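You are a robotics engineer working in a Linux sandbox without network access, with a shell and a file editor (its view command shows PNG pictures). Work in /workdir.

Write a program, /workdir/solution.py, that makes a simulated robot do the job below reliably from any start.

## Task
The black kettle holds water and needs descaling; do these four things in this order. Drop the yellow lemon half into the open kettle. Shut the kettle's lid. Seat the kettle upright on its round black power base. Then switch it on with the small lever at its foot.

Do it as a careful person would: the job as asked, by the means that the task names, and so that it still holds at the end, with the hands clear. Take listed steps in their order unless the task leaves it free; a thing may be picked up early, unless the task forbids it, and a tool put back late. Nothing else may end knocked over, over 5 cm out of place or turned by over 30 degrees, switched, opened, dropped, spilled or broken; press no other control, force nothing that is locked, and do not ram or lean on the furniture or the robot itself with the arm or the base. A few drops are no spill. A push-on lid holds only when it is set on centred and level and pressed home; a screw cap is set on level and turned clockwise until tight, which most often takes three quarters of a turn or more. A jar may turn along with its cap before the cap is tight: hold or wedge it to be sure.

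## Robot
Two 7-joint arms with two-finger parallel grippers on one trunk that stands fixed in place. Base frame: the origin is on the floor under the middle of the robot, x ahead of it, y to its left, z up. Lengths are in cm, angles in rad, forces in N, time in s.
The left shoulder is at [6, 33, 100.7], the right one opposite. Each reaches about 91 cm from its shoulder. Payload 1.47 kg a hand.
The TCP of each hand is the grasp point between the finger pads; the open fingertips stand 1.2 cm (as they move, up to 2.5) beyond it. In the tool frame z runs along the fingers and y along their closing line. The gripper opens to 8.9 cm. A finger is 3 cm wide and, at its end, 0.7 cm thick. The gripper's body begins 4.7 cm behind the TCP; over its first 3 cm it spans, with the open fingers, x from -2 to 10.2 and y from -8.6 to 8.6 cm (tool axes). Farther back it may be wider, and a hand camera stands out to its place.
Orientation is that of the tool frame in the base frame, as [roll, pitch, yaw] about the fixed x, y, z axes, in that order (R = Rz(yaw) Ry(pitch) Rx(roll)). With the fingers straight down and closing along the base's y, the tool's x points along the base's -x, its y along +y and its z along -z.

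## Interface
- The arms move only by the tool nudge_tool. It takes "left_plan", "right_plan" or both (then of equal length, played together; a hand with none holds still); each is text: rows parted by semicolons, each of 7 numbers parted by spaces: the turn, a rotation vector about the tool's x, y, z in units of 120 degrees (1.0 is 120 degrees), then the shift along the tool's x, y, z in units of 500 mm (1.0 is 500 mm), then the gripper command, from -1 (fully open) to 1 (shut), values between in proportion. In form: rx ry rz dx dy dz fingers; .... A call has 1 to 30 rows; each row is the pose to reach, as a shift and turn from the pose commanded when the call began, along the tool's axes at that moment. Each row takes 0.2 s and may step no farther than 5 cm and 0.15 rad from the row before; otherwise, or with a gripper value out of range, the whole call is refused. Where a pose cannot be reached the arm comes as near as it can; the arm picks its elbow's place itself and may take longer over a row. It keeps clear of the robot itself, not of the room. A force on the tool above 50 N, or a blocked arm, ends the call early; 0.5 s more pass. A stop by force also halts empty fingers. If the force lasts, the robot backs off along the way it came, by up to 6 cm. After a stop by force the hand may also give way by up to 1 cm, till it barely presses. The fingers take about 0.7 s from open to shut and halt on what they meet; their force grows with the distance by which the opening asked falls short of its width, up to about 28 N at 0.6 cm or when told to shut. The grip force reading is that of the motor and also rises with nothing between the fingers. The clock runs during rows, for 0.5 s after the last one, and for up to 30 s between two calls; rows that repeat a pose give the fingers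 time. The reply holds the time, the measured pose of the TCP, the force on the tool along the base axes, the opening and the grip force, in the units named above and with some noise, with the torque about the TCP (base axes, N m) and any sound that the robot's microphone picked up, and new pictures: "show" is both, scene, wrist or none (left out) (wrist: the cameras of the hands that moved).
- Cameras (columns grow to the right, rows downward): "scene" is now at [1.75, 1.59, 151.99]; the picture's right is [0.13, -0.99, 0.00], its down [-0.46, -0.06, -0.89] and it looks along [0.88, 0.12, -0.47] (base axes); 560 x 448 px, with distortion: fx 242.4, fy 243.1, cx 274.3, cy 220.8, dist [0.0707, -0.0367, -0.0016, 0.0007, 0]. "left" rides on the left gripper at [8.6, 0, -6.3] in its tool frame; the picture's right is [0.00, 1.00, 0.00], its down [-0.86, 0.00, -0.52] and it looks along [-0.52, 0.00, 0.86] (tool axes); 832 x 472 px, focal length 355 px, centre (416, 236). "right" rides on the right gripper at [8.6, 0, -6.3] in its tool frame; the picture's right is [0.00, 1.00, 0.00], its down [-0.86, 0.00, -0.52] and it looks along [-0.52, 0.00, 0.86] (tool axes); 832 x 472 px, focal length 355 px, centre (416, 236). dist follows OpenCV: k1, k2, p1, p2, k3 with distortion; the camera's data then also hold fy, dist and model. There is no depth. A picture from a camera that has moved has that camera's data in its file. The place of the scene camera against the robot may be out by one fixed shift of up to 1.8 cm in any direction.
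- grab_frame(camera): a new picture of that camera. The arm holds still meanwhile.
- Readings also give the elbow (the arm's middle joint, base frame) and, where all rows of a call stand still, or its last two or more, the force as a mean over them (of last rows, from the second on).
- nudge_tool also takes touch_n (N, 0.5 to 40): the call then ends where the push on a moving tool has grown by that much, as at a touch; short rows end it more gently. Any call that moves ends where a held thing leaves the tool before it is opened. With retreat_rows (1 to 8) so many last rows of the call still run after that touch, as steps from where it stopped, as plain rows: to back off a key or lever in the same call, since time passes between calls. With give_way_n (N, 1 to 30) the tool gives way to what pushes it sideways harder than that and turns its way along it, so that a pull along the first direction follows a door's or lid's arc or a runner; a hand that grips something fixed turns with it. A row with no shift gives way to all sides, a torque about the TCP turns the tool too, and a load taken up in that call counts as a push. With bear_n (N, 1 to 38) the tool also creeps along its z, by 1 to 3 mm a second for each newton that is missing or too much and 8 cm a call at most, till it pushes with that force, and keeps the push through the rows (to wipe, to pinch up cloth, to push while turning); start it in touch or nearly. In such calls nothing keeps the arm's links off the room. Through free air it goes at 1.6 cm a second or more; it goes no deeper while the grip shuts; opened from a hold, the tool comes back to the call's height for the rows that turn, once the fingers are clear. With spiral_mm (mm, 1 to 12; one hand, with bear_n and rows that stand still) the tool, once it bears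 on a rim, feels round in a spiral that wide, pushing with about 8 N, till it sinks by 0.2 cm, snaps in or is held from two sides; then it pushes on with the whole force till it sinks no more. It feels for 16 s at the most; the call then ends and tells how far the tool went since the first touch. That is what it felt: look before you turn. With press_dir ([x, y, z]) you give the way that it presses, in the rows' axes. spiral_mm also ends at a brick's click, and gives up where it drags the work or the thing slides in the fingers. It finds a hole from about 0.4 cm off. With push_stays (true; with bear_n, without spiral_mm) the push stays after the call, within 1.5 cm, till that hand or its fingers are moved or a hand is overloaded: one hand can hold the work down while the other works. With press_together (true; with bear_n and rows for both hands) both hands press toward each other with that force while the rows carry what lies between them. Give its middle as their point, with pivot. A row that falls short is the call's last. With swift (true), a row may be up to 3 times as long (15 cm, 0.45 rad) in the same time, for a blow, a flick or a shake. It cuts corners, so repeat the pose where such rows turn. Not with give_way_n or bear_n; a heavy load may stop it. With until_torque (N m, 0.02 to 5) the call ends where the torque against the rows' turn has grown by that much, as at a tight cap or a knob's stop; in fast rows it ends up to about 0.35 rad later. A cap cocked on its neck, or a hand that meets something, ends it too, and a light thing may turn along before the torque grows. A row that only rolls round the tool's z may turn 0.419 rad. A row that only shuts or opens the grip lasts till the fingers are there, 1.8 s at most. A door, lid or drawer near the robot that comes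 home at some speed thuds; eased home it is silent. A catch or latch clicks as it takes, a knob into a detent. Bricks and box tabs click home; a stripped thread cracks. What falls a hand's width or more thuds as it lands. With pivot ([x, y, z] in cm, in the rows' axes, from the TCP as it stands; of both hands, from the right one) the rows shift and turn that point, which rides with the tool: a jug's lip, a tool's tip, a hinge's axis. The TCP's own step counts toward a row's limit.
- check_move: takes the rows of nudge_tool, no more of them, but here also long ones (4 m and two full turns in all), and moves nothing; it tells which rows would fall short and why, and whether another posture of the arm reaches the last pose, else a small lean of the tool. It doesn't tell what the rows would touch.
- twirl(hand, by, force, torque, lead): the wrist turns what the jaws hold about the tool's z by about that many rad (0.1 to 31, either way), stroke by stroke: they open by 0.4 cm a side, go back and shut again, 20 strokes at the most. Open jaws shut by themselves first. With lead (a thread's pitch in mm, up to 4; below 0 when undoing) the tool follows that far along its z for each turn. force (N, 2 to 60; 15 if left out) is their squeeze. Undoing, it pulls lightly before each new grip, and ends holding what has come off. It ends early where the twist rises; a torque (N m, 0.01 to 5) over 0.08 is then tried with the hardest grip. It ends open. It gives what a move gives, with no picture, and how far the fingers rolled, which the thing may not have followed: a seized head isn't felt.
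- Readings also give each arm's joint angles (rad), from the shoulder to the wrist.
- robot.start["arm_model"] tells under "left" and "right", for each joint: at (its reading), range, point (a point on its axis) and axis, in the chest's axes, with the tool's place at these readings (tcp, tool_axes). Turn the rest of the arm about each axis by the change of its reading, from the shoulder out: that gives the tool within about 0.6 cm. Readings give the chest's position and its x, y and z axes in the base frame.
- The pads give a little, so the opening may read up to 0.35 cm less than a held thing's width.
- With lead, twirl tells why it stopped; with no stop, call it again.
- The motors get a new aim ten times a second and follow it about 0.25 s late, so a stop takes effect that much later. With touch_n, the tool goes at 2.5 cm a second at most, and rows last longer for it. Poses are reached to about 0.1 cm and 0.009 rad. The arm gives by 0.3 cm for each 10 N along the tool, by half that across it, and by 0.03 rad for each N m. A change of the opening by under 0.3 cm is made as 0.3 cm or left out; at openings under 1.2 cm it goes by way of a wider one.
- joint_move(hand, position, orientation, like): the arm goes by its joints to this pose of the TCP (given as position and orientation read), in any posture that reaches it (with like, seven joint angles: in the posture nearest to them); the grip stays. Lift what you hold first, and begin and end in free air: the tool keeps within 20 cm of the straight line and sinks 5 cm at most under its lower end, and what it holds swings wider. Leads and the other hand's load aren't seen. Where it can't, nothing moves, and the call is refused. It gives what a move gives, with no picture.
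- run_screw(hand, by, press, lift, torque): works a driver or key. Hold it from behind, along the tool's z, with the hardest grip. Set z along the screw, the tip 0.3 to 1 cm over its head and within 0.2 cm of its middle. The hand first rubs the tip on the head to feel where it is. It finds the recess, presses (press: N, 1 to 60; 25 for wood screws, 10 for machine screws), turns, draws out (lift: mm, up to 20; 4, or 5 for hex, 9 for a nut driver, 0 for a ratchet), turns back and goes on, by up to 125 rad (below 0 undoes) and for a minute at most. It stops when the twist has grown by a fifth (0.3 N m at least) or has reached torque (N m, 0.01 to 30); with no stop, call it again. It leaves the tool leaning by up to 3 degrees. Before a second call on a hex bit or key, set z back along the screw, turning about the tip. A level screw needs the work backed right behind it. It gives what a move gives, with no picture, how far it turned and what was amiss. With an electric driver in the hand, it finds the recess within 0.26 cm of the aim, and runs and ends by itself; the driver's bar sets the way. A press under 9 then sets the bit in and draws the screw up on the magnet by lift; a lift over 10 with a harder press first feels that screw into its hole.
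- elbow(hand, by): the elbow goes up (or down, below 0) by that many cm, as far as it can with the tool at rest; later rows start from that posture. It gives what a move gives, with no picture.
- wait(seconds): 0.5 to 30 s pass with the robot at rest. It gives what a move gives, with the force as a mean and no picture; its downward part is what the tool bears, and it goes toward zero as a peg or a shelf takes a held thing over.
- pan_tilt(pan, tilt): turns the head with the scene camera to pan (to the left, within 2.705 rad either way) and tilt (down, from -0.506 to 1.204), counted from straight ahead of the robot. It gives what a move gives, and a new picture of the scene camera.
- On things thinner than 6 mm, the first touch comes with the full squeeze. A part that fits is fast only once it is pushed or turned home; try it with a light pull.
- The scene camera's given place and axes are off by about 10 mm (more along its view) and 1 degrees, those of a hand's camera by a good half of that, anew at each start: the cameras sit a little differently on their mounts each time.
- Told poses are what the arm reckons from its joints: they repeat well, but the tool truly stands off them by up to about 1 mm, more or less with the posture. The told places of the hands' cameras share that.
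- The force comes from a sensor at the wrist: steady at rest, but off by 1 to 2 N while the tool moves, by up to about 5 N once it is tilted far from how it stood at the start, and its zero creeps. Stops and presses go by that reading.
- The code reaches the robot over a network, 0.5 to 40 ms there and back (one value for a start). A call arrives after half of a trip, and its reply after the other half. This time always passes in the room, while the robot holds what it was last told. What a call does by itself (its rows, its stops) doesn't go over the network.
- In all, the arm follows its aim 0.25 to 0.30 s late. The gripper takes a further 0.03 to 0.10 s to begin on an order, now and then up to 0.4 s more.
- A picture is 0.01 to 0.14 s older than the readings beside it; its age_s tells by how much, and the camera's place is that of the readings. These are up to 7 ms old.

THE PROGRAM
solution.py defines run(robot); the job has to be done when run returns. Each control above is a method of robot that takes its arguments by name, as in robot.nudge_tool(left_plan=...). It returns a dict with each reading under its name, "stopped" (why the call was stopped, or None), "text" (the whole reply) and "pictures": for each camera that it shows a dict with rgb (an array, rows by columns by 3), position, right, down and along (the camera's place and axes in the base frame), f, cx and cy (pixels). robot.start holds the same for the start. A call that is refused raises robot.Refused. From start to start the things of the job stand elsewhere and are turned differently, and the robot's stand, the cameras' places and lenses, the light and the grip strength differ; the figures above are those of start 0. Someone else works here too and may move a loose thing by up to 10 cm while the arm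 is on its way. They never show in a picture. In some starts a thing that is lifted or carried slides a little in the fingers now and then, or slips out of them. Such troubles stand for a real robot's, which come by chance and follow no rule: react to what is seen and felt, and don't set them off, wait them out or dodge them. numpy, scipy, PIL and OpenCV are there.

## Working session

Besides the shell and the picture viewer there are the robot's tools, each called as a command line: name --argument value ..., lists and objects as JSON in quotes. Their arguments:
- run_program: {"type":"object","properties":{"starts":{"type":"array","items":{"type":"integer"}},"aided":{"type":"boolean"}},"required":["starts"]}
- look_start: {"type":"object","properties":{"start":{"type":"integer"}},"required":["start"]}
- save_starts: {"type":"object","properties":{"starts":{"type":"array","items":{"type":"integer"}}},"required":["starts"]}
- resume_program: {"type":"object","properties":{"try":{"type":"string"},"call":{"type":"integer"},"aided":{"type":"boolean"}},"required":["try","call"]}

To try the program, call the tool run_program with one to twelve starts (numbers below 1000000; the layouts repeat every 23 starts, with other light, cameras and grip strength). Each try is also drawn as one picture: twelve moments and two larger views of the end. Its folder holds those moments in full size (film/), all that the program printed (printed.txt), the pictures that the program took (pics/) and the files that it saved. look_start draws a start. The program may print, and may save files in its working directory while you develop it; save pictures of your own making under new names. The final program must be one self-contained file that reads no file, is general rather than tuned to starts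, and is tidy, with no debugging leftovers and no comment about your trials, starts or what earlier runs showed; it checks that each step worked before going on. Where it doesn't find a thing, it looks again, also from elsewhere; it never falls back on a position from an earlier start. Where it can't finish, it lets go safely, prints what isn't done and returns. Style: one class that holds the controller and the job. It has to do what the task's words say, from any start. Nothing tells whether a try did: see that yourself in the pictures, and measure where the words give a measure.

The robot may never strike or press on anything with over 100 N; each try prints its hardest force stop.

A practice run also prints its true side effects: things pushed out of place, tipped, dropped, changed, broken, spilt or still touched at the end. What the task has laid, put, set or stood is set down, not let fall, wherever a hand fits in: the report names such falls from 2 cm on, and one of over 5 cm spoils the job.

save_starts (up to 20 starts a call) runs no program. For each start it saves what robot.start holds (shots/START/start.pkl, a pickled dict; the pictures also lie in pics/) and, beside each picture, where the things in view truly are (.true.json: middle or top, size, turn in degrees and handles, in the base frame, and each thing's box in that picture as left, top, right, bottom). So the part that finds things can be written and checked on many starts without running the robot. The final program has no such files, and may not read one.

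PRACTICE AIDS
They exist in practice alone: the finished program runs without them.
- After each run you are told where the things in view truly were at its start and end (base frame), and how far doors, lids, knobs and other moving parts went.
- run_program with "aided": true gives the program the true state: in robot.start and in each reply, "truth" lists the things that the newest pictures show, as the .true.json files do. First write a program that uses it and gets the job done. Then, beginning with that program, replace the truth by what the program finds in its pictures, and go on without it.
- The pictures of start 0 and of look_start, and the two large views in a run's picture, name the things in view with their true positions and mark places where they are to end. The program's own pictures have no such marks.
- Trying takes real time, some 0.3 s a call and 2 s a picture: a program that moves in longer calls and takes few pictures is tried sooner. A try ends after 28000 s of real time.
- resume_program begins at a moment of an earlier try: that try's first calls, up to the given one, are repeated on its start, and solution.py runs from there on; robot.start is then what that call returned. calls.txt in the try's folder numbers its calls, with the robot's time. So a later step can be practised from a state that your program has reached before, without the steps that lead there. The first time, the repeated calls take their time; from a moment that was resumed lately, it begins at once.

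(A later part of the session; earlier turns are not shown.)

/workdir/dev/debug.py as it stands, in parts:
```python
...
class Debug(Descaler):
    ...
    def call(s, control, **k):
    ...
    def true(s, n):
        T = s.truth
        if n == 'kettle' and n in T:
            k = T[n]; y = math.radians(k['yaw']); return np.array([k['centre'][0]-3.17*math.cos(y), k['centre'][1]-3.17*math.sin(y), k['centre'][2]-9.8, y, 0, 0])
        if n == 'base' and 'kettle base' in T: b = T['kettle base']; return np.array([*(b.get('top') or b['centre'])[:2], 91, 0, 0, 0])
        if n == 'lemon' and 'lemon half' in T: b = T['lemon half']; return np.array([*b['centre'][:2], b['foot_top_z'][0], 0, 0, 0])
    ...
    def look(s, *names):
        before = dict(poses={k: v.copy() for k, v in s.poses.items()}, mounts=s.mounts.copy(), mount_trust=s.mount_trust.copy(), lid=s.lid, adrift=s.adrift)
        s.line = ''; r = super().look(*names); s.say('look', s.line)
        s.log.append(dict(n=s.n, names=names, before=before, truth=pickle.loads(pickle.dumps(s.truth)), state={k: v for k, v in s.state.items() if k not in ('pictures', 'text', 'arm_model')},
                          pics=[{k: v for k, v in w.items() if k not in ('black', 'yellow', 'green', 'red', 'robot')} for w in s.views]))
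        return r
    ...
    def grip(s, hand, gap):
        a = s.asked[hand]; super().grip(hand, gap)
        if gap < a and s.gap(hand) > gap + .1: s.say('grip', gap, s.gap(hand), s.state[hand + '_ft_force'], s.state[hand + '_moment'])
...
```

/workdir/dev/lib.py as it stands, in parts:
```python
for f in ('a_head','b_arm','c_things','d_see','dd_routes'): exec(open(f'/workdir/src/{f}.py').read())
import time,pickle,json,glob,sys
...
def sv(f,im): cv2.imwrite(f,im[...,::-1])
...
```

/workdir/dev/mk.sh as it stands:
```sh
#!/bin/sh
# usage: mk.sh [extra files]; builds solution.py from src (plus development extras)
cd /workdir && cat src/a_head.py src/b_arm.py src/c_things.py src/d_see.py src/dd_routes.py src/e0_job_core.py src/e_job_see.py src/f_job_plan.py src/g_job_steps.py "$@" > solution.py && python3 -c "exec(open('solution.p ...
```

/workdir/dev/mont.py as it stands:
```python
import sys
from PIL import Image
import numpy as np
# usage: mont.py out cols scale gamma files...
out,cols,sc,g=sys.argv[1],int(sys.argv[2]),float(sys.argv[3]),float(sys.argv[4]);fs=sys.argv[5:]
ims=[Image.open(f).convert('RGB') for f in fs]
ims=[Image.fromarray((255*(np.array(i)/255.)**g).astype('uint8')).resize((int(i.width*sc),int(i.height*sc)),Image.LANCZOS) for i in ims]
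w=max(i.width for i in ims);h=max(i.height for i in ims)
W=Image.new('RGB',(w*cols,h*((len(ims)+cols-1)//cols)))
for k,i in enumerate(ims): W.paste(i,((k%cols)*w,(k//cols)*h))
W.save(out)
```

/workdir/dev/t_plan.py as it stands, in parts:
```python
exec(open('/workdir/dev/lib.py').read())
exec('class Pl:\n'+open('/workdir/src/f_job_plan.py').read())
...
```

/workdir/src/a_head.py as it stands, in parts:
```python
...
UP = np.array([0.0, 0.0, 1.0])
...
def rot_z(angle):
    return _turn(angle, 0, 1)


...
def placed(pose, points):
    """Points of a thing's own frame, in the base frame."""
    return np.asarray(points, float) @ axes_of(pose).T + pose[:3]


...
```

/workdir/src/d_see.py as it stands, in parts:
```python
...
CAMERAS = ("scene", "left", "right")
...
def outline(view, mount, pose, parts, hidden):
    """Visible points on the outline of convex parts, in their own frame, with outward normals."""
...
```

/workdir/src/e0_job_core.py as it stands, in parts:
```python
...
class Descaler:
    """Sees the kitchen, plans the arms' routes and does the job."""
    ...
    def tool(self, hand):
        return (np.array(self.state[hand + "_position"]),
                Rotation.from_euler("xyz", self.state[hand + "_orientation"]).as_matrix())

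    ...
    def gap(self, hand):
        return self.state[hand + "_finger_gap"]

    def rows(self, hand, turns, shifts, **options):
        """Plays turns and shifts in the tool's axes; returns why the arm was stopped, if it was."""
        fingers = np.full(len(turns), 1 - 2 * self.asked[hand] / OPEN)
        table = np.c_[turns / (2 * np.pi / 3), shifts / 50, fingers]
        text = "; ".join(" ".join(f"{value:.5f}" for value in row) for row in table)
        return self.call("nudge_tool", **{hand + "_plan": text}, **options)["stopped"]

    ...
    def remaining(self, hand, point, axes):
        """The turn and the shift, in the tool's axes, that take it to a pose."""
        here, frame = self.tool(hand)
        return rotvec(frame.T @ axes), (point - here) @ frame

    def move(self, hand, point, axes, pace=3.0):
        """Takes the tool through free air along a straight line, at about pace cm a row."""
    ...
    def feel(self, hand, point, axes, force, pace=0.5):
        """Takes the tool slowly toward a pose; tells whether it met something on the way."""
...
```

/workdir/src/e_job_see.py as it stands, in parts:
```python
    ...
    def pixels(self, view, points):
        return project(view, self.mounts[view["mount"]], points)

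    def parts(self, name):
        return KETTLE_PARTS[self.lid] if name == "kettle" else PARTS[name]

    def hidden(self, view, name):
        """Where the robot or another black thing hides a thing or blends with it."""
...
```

View /workdir/runs/013_start7/film.png

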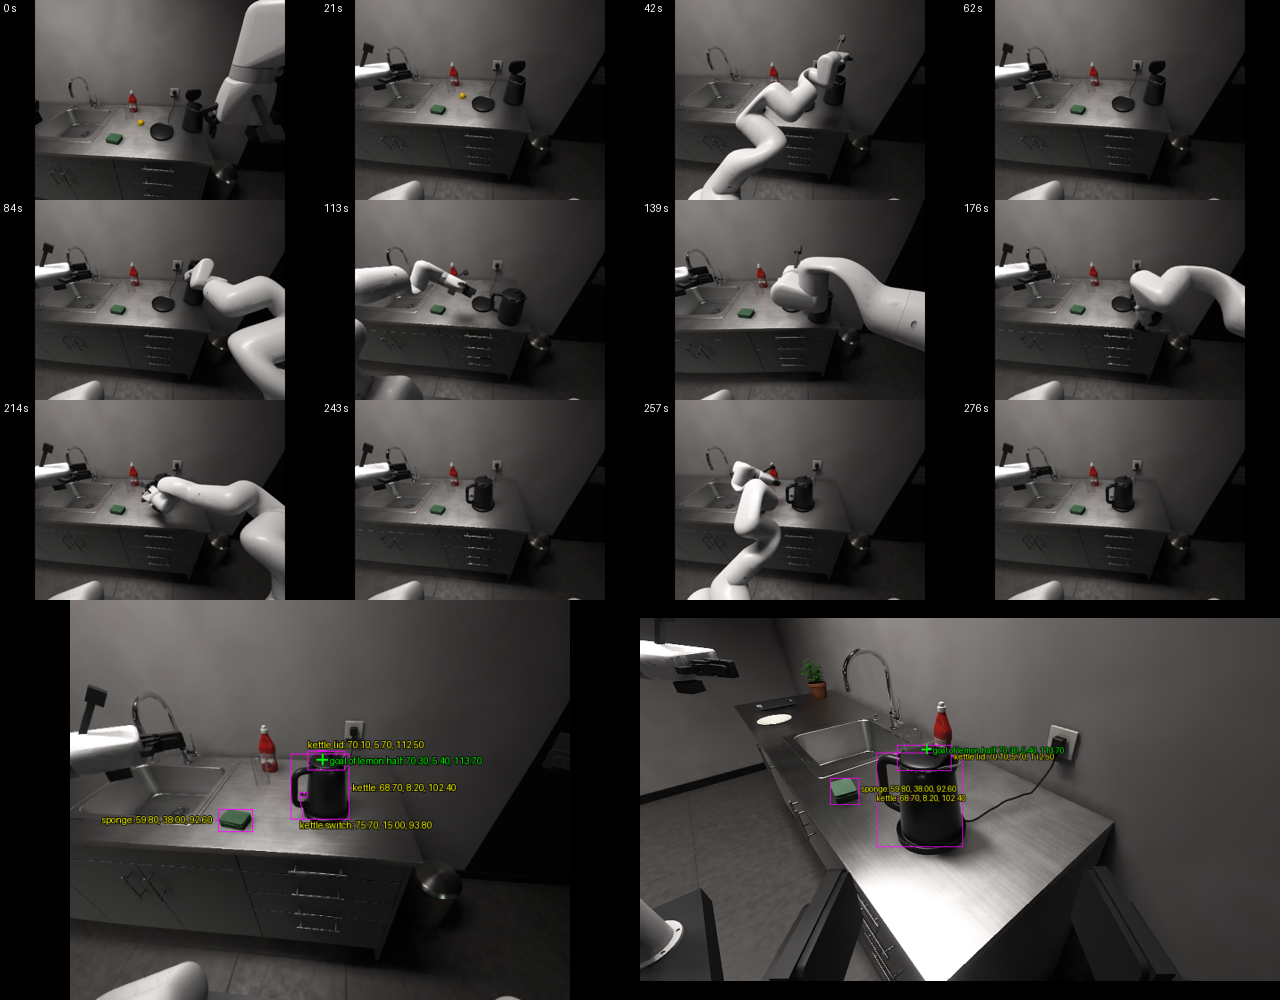

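```bash
cd /workdir && cat > dev/x_rim.py <<'E'
class X(Debug):
    def tr(s,tag,h='right'):
        s.call('grab_frame',camera='scene');k=s.truth['kettle'];p,R=s.tool(h)
        print(tag,p,'F',s.state[h+'_ft_force'],'M',s.state[h+'_moment'],'gap',s.gap(h),'|',s.true('kettle')[:3],k['yaw'],'tilt',k['tilt'],'foot',k['foot_top_z'][0],'lid',s.truth['kettle lid']['now'])
    def once(s,h,p,R,n=4):
        t,d=s.remaining(h,p,R);sh=np.r_[1:n+1,n][:,None]/n;s.rows(h,sh*t,sh*d)
    def run(s):
        h='right';s.asked[h]=3.5;s.tr('start');p,R=s.tool(h);p=p+7*R[:,2]
        s.feel(h,p,R,6);s.grip(h,0.0);s.tr('grip');p,R=s.tool(h);K=s.true('kettle')[:3]
        for z in(.4,1,2,3):
            s.once(h,p+z*UP,R);s.tr('up %.1f'%z)
        for f in(.25,.5,.75,1):
            Z=rot_z(f*1.2);s.once(h,K+f*np.array([-18,3,0])+Z@(p-K)+3*UP,Z@R,8);s.tr('go %.2f'%f)
        p,R=s.tool(h);print(s.feel(h,p-4.5*UP,R,8,.15));s.tr('down');s.grip(h,3.5);s.tr('open');s.move(h,s.tool(h)[0]-7*R[:,2],R);s.tr('out')
def run(robot): X(robot).run()
E
dev/mk.sh dev/debug.py dev/x_rim.py; python3 dev/mont.py /tmp/m.png 3 0.7 0.6 runs/013_start7/pics/{079_scene,080_left,081_right,087_scene,088_left,089_right}.png
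```

```text
1270 solution.py
```

resume_program --try "013_start7" --call 72 --aided true

```text
start 7: the program ran to its end; ended at 104 s after 26 calls; force stops 0; side effects: kettle lid is still touched; picture: runs/014_start7/film.png
truly, at the start (base frame, cm): lemon half middle [79.1, 23.7, 93.0], turned 87.0 degrees; kettle middle [80.9, -17.7, 100.8], turned 8.0 degrees; kettle lid middle [83.0, -17.3, 116.6], turned to 81.8 degrees (shut 0.0, open 82.0); kettle base top [70.1, 5.5, 92.7], turned 166.0 degrees; kettle switch middle [84.6, -26.9, 93.2], turned to 0.0 degrees (shut 0.0, open 14.0)
truly, at the end (base frame, cm): lemon half middle [58.7, -17.3, 94.2], turned 91.0 degrees; kettle middle [60.3, -11.7, 100.8], turned 81.0 degrees; kettle lid middle [59.9, -13.5, 114.1], turned to 34.4 degrees (shut 0.0, open 82.0); kettle base top [70.1, 5.5, 92.7], turned 166.0 degrees; kettle base middle [70.1, 5.5, 92.1], turned -104.0 degrees; sponge middle [59.8, 38.0, 92.6]
truly, parts that move: kettle lid turns from 0 (shut) to 82 (open) degrees: 81.8 at the start, 34.4 to 81.9 on the way, 34.4 at the end; kettle switch turns from 0 (shut) to 14 (open) degrees: 0 at the start, 0 to 0 on the way, 0 at the end; top sink unit drawer slides from 0 (shut) to 475 (open) mm: 0 at the start, 0 to 0 on the way, 0 at the end; second sink unit drawer slides from 0 (shut) to 475 (open) mm: 0 at the start, 0 to 0 on the way, 0 at the end
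start [ 71.91 -13.09 114.1 ] F [0.0, 0.2, 0.0] M [-0.01, 0.01, -0.01] gap 3.5 | [ 77.76 -18.14  91.  ] 8.0 tilt 0 foot 91.0 lid 81.8
  3    82 grip 0.0 1.1 [1.0, -2.5, -0.2] [0.51, 0.15, -0.04]
grip [ 77.16 -12.46 109.61] F [1.0, -2.5, -0.2] M [0.51, 0.15, -0.04] gap 1.1 | [ 78.09 -17.9   91.  ] 11.0 tilt 0 foot 91.0 lid 81.9
up 0.4 [ 77.17 -12.32 109.62] F [1.4, -1.3, -8.8] M [0.65, 0.25, 0.09] gap 1.06 | [ 78.09 -17.8   91.  ] 11.0 tilt 0 foot 91.0 lid 81.9
up 1.0 [ 77.09 -12.52 110.69] F [0.3, -0.6, -14.8] M [0.76, 0.33, 0.02] gap 1.1 | [ 77.99 -18.1   92.2 ] 11.0 tilt 1 foot 92.0 lid 81.9
up 2.0 [ 77.19 -12.47 111.84] F [-1.3, -1.6, -0.2] M [0.24, 0.0, -0.14] gap 0.61 | [ 78.54 -17.92  91.  ] 15.0 tilt 0 foot 91.0 lid 38.1
up 3.0 [ 77.23 -12.4  112.18] F [0.0, 0.0, -11.1] M [0.21, 0.23, -0.04] gap 0.65 | [ 78.44 -17.62  91.2 ] 15.0 tilt 2 foot 90.9 lid 38.3
go 0.25 [ 71.03 -12.22 112.91] F [0.2, -0.4, -13.0] M [0.3, 0.23, 0.02] gap 0.68 | [ 73.31 -16.48  91.5 ] 32.0 tilt 5 foot 90.7 lid 38.3
go 0.50 [ 65.2  -12.45 112.71] F [0.2, 0.0, -12.1] M [0.2, 0.3, 0.01] gap 0.65 | [ 68.72 -15.99  91.4 ] 49.0 tilt 4 foot 90.7 lid 37.9
go 0.75 [ 59.77 -12.96 112.6 ] F [-0.2, 0.1, -11.3] M [0.08, 0.31, -0.04] gap 0.65 | [ 64.21 -15.4   91.3 ] 66.0 tilt 4 foot 90.6 lid 37.6
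go 1.00 [ 54.69 -13.83 112.65] F [0.1, 0.0, -11.2] M [-0.04, 0.25, -0.05] gap 0.61 | [ 59.61 -14.95  91.3 ] 83.0 tilt 4 foot 90.5 lid 37.5
 21   100 STOP stopped in row 4 (right hand): the force on the tool changed by as much as was asked; the  [-1.0, 0.6, -0.3] [0.2, 0.3, -10.6]
True
down [ 54.75 -13.8  112.51] F [0.2, 0.3, -10.6] M [0.09, 0.2, -0.05] gap 0.61 | [ 59.81 -14.85  91.3 ] 83.0 tilt 3 foot 90.6 lid 37.4
open [ 54.79 -13.9  112.68] F [-0.4, -2.0, 1.2] M [0.09, -0.05, -0.05] gap 3.5 | [ 59.8  -14.83  91.  ] 81.0 tilt 0 foot 91.0 lid 37.8
out [ 53.54 -18.91 117.01] F [-0.2, -0.2, -0.3] M [0.02, -0.02, -0.03] gap 3.5 | [ 59.8  -14.83  91.  ] 81.0 tilt 0 foot 91.0 lid 34.4
```

View /tmp/m.png

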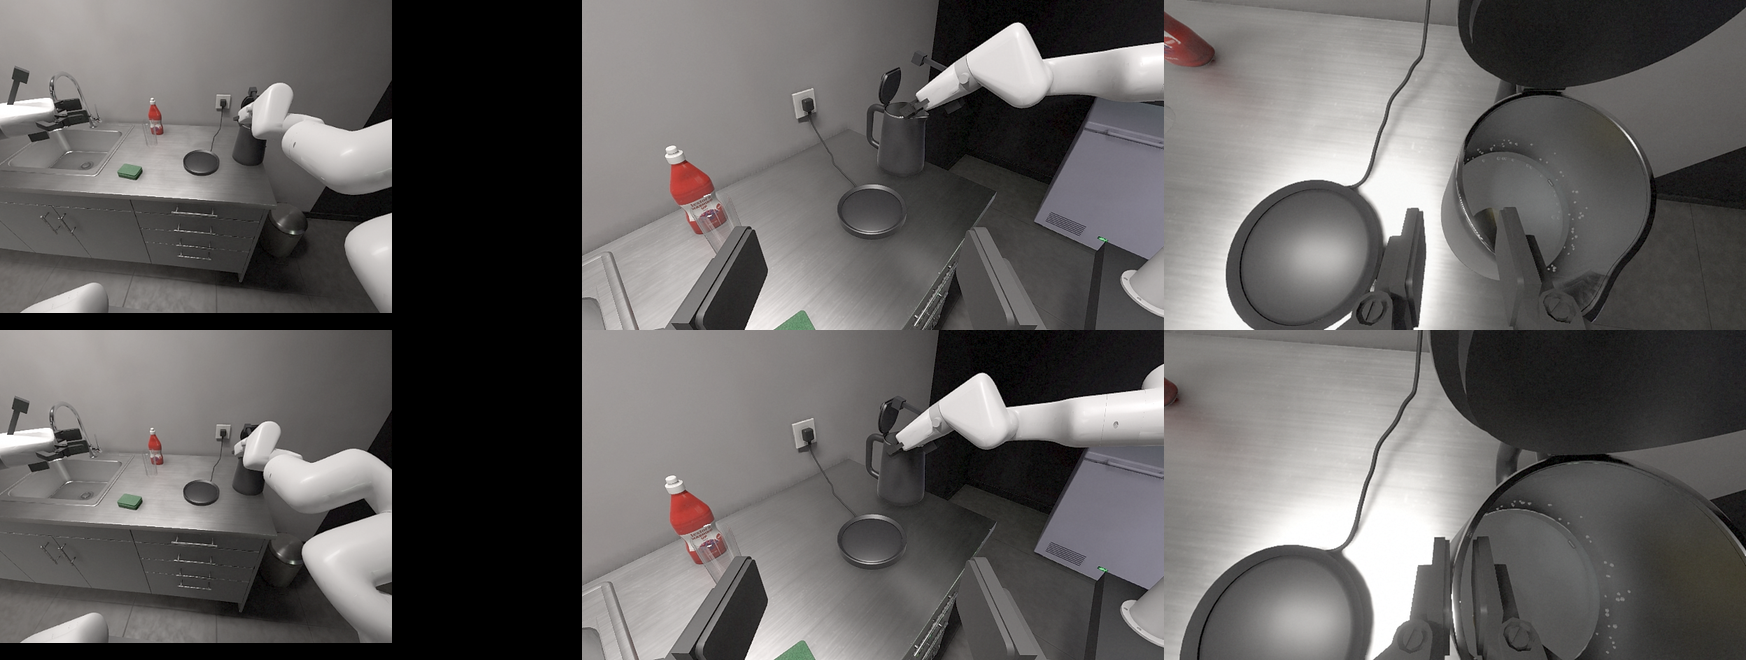

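```bash
cd /workdir && cat > dev/replay.py <<'E'
exec(open('/workdir/dev/lib.py').read())
exec(''.join(open(f'/workdir/src/{f}.py').read() for f in('e0_job_core','e_job_see','f_job_plan','g_job_steps')))
exec(open('/workdir/dev/debug.py').read())
class R(Debug):
    def __init__(s):
        class Rb: start={}
        Descaler.__init__(s,Rb);s.log=[];s.n=0;s.truth={}
    def load(s,e,keep=False):
        s.state=e['state'];s.truth=e['truth'];s.n=e['n'];s.e=e
        if not keep:
            for k,v in e['before'].items(): setattr(s,k,pickle.loads(pickle.dumps(v)))
    def call(s,c,camera): return {'pictures':{camera:s.e['pics'][CAMERAS.index(camera)]}}
    def draw(s,names=('kettle','base','lemon'),gamma=.6):
        out=[]
        for v in s.views:
            im=cv2.resize((255*(v['rgb']/255.)**gamma).astype('uint8'),None,fx=2,fy=2,interpolation=cv2.INTER_CUBIC)
            for n,c in zip(('kettle','base','lemon'),((0,255,0),(255,0,0),(0,0,255))):
                if n in s.poses and n in names:
                    P,_=outline(v,s.mounts[v['mount']],s.poses[n],s.parts(n),s.hidden(v,n))
                    for p in s.pixels(v,placed(s.poses[n],P)): cv2.circle(im,(int(2*p[0]+.5),int(2*p[1]+.5)),1,c,-1)
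            c=np.clip(s.pixels(v,s.poses['kettle'][:3]+8*UP)*2,300,[im.shape[1]-300,im.shape[0]-300]).astype(int)
            out.append(im[c[1]-300:c[1]+300,c[0]-300:c[0]+300])
        return np.hstack(out)
def logs(run): return pickle.load(open(f'/workdir/runs/{run}/log.pkl','rb'))
E
cat > /tmp/v.py <<'E'
exec(open('/workdir/dev/replay.py').read())
r=R();o=[]
for e in logs('013_start2'):
    if e['n'] in(101,122): r.load(e);r.look(*e['names']);o.append(r.draw())
sv('/tmp/m.png',np.vstack(o))
E
OMP_NUM_THREADS=1 python3 /tmp/v.py; ls runs/007_start2/pics/*.png | tail -12; python3 dev/mont.py /tmp/m2.png 2 1 0.7 $(ls runs/007_start2/pics/*right.png | tail -2) $(ls runs/007_start2/pics/*left.png | tail -3)
```

```text
101   120 look  K[.68, .32, .24, .43, .29](0.4 -0.3 z-0.1 y0 t1.1/1) B[.56, .6, .38, .25](2.4 -1.7)
122   153 look  K[.78](0.6 -0.2 z-0.1 y-2 t1.5/0)
runs/007_start2/pics/080_scene.png
runs/007_start2/pics/082_scene.png
runs/007_start2/pics/084_scene.png
runs/007_start2/pics/086_scene.png
runs/007_start2/pics/088_scene.png
runs/007_start2/pics/090_scene.png
runs/007_start2/pics/092_scene.png
runs/007_start2/pics/094_scene.png
runs/007_start2/pics/096_right.png
runs/007_start2/pics/097_left.png
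runs/007_start2/pics/100_scene.png
runs/007_start2/pics/101_left.png
```

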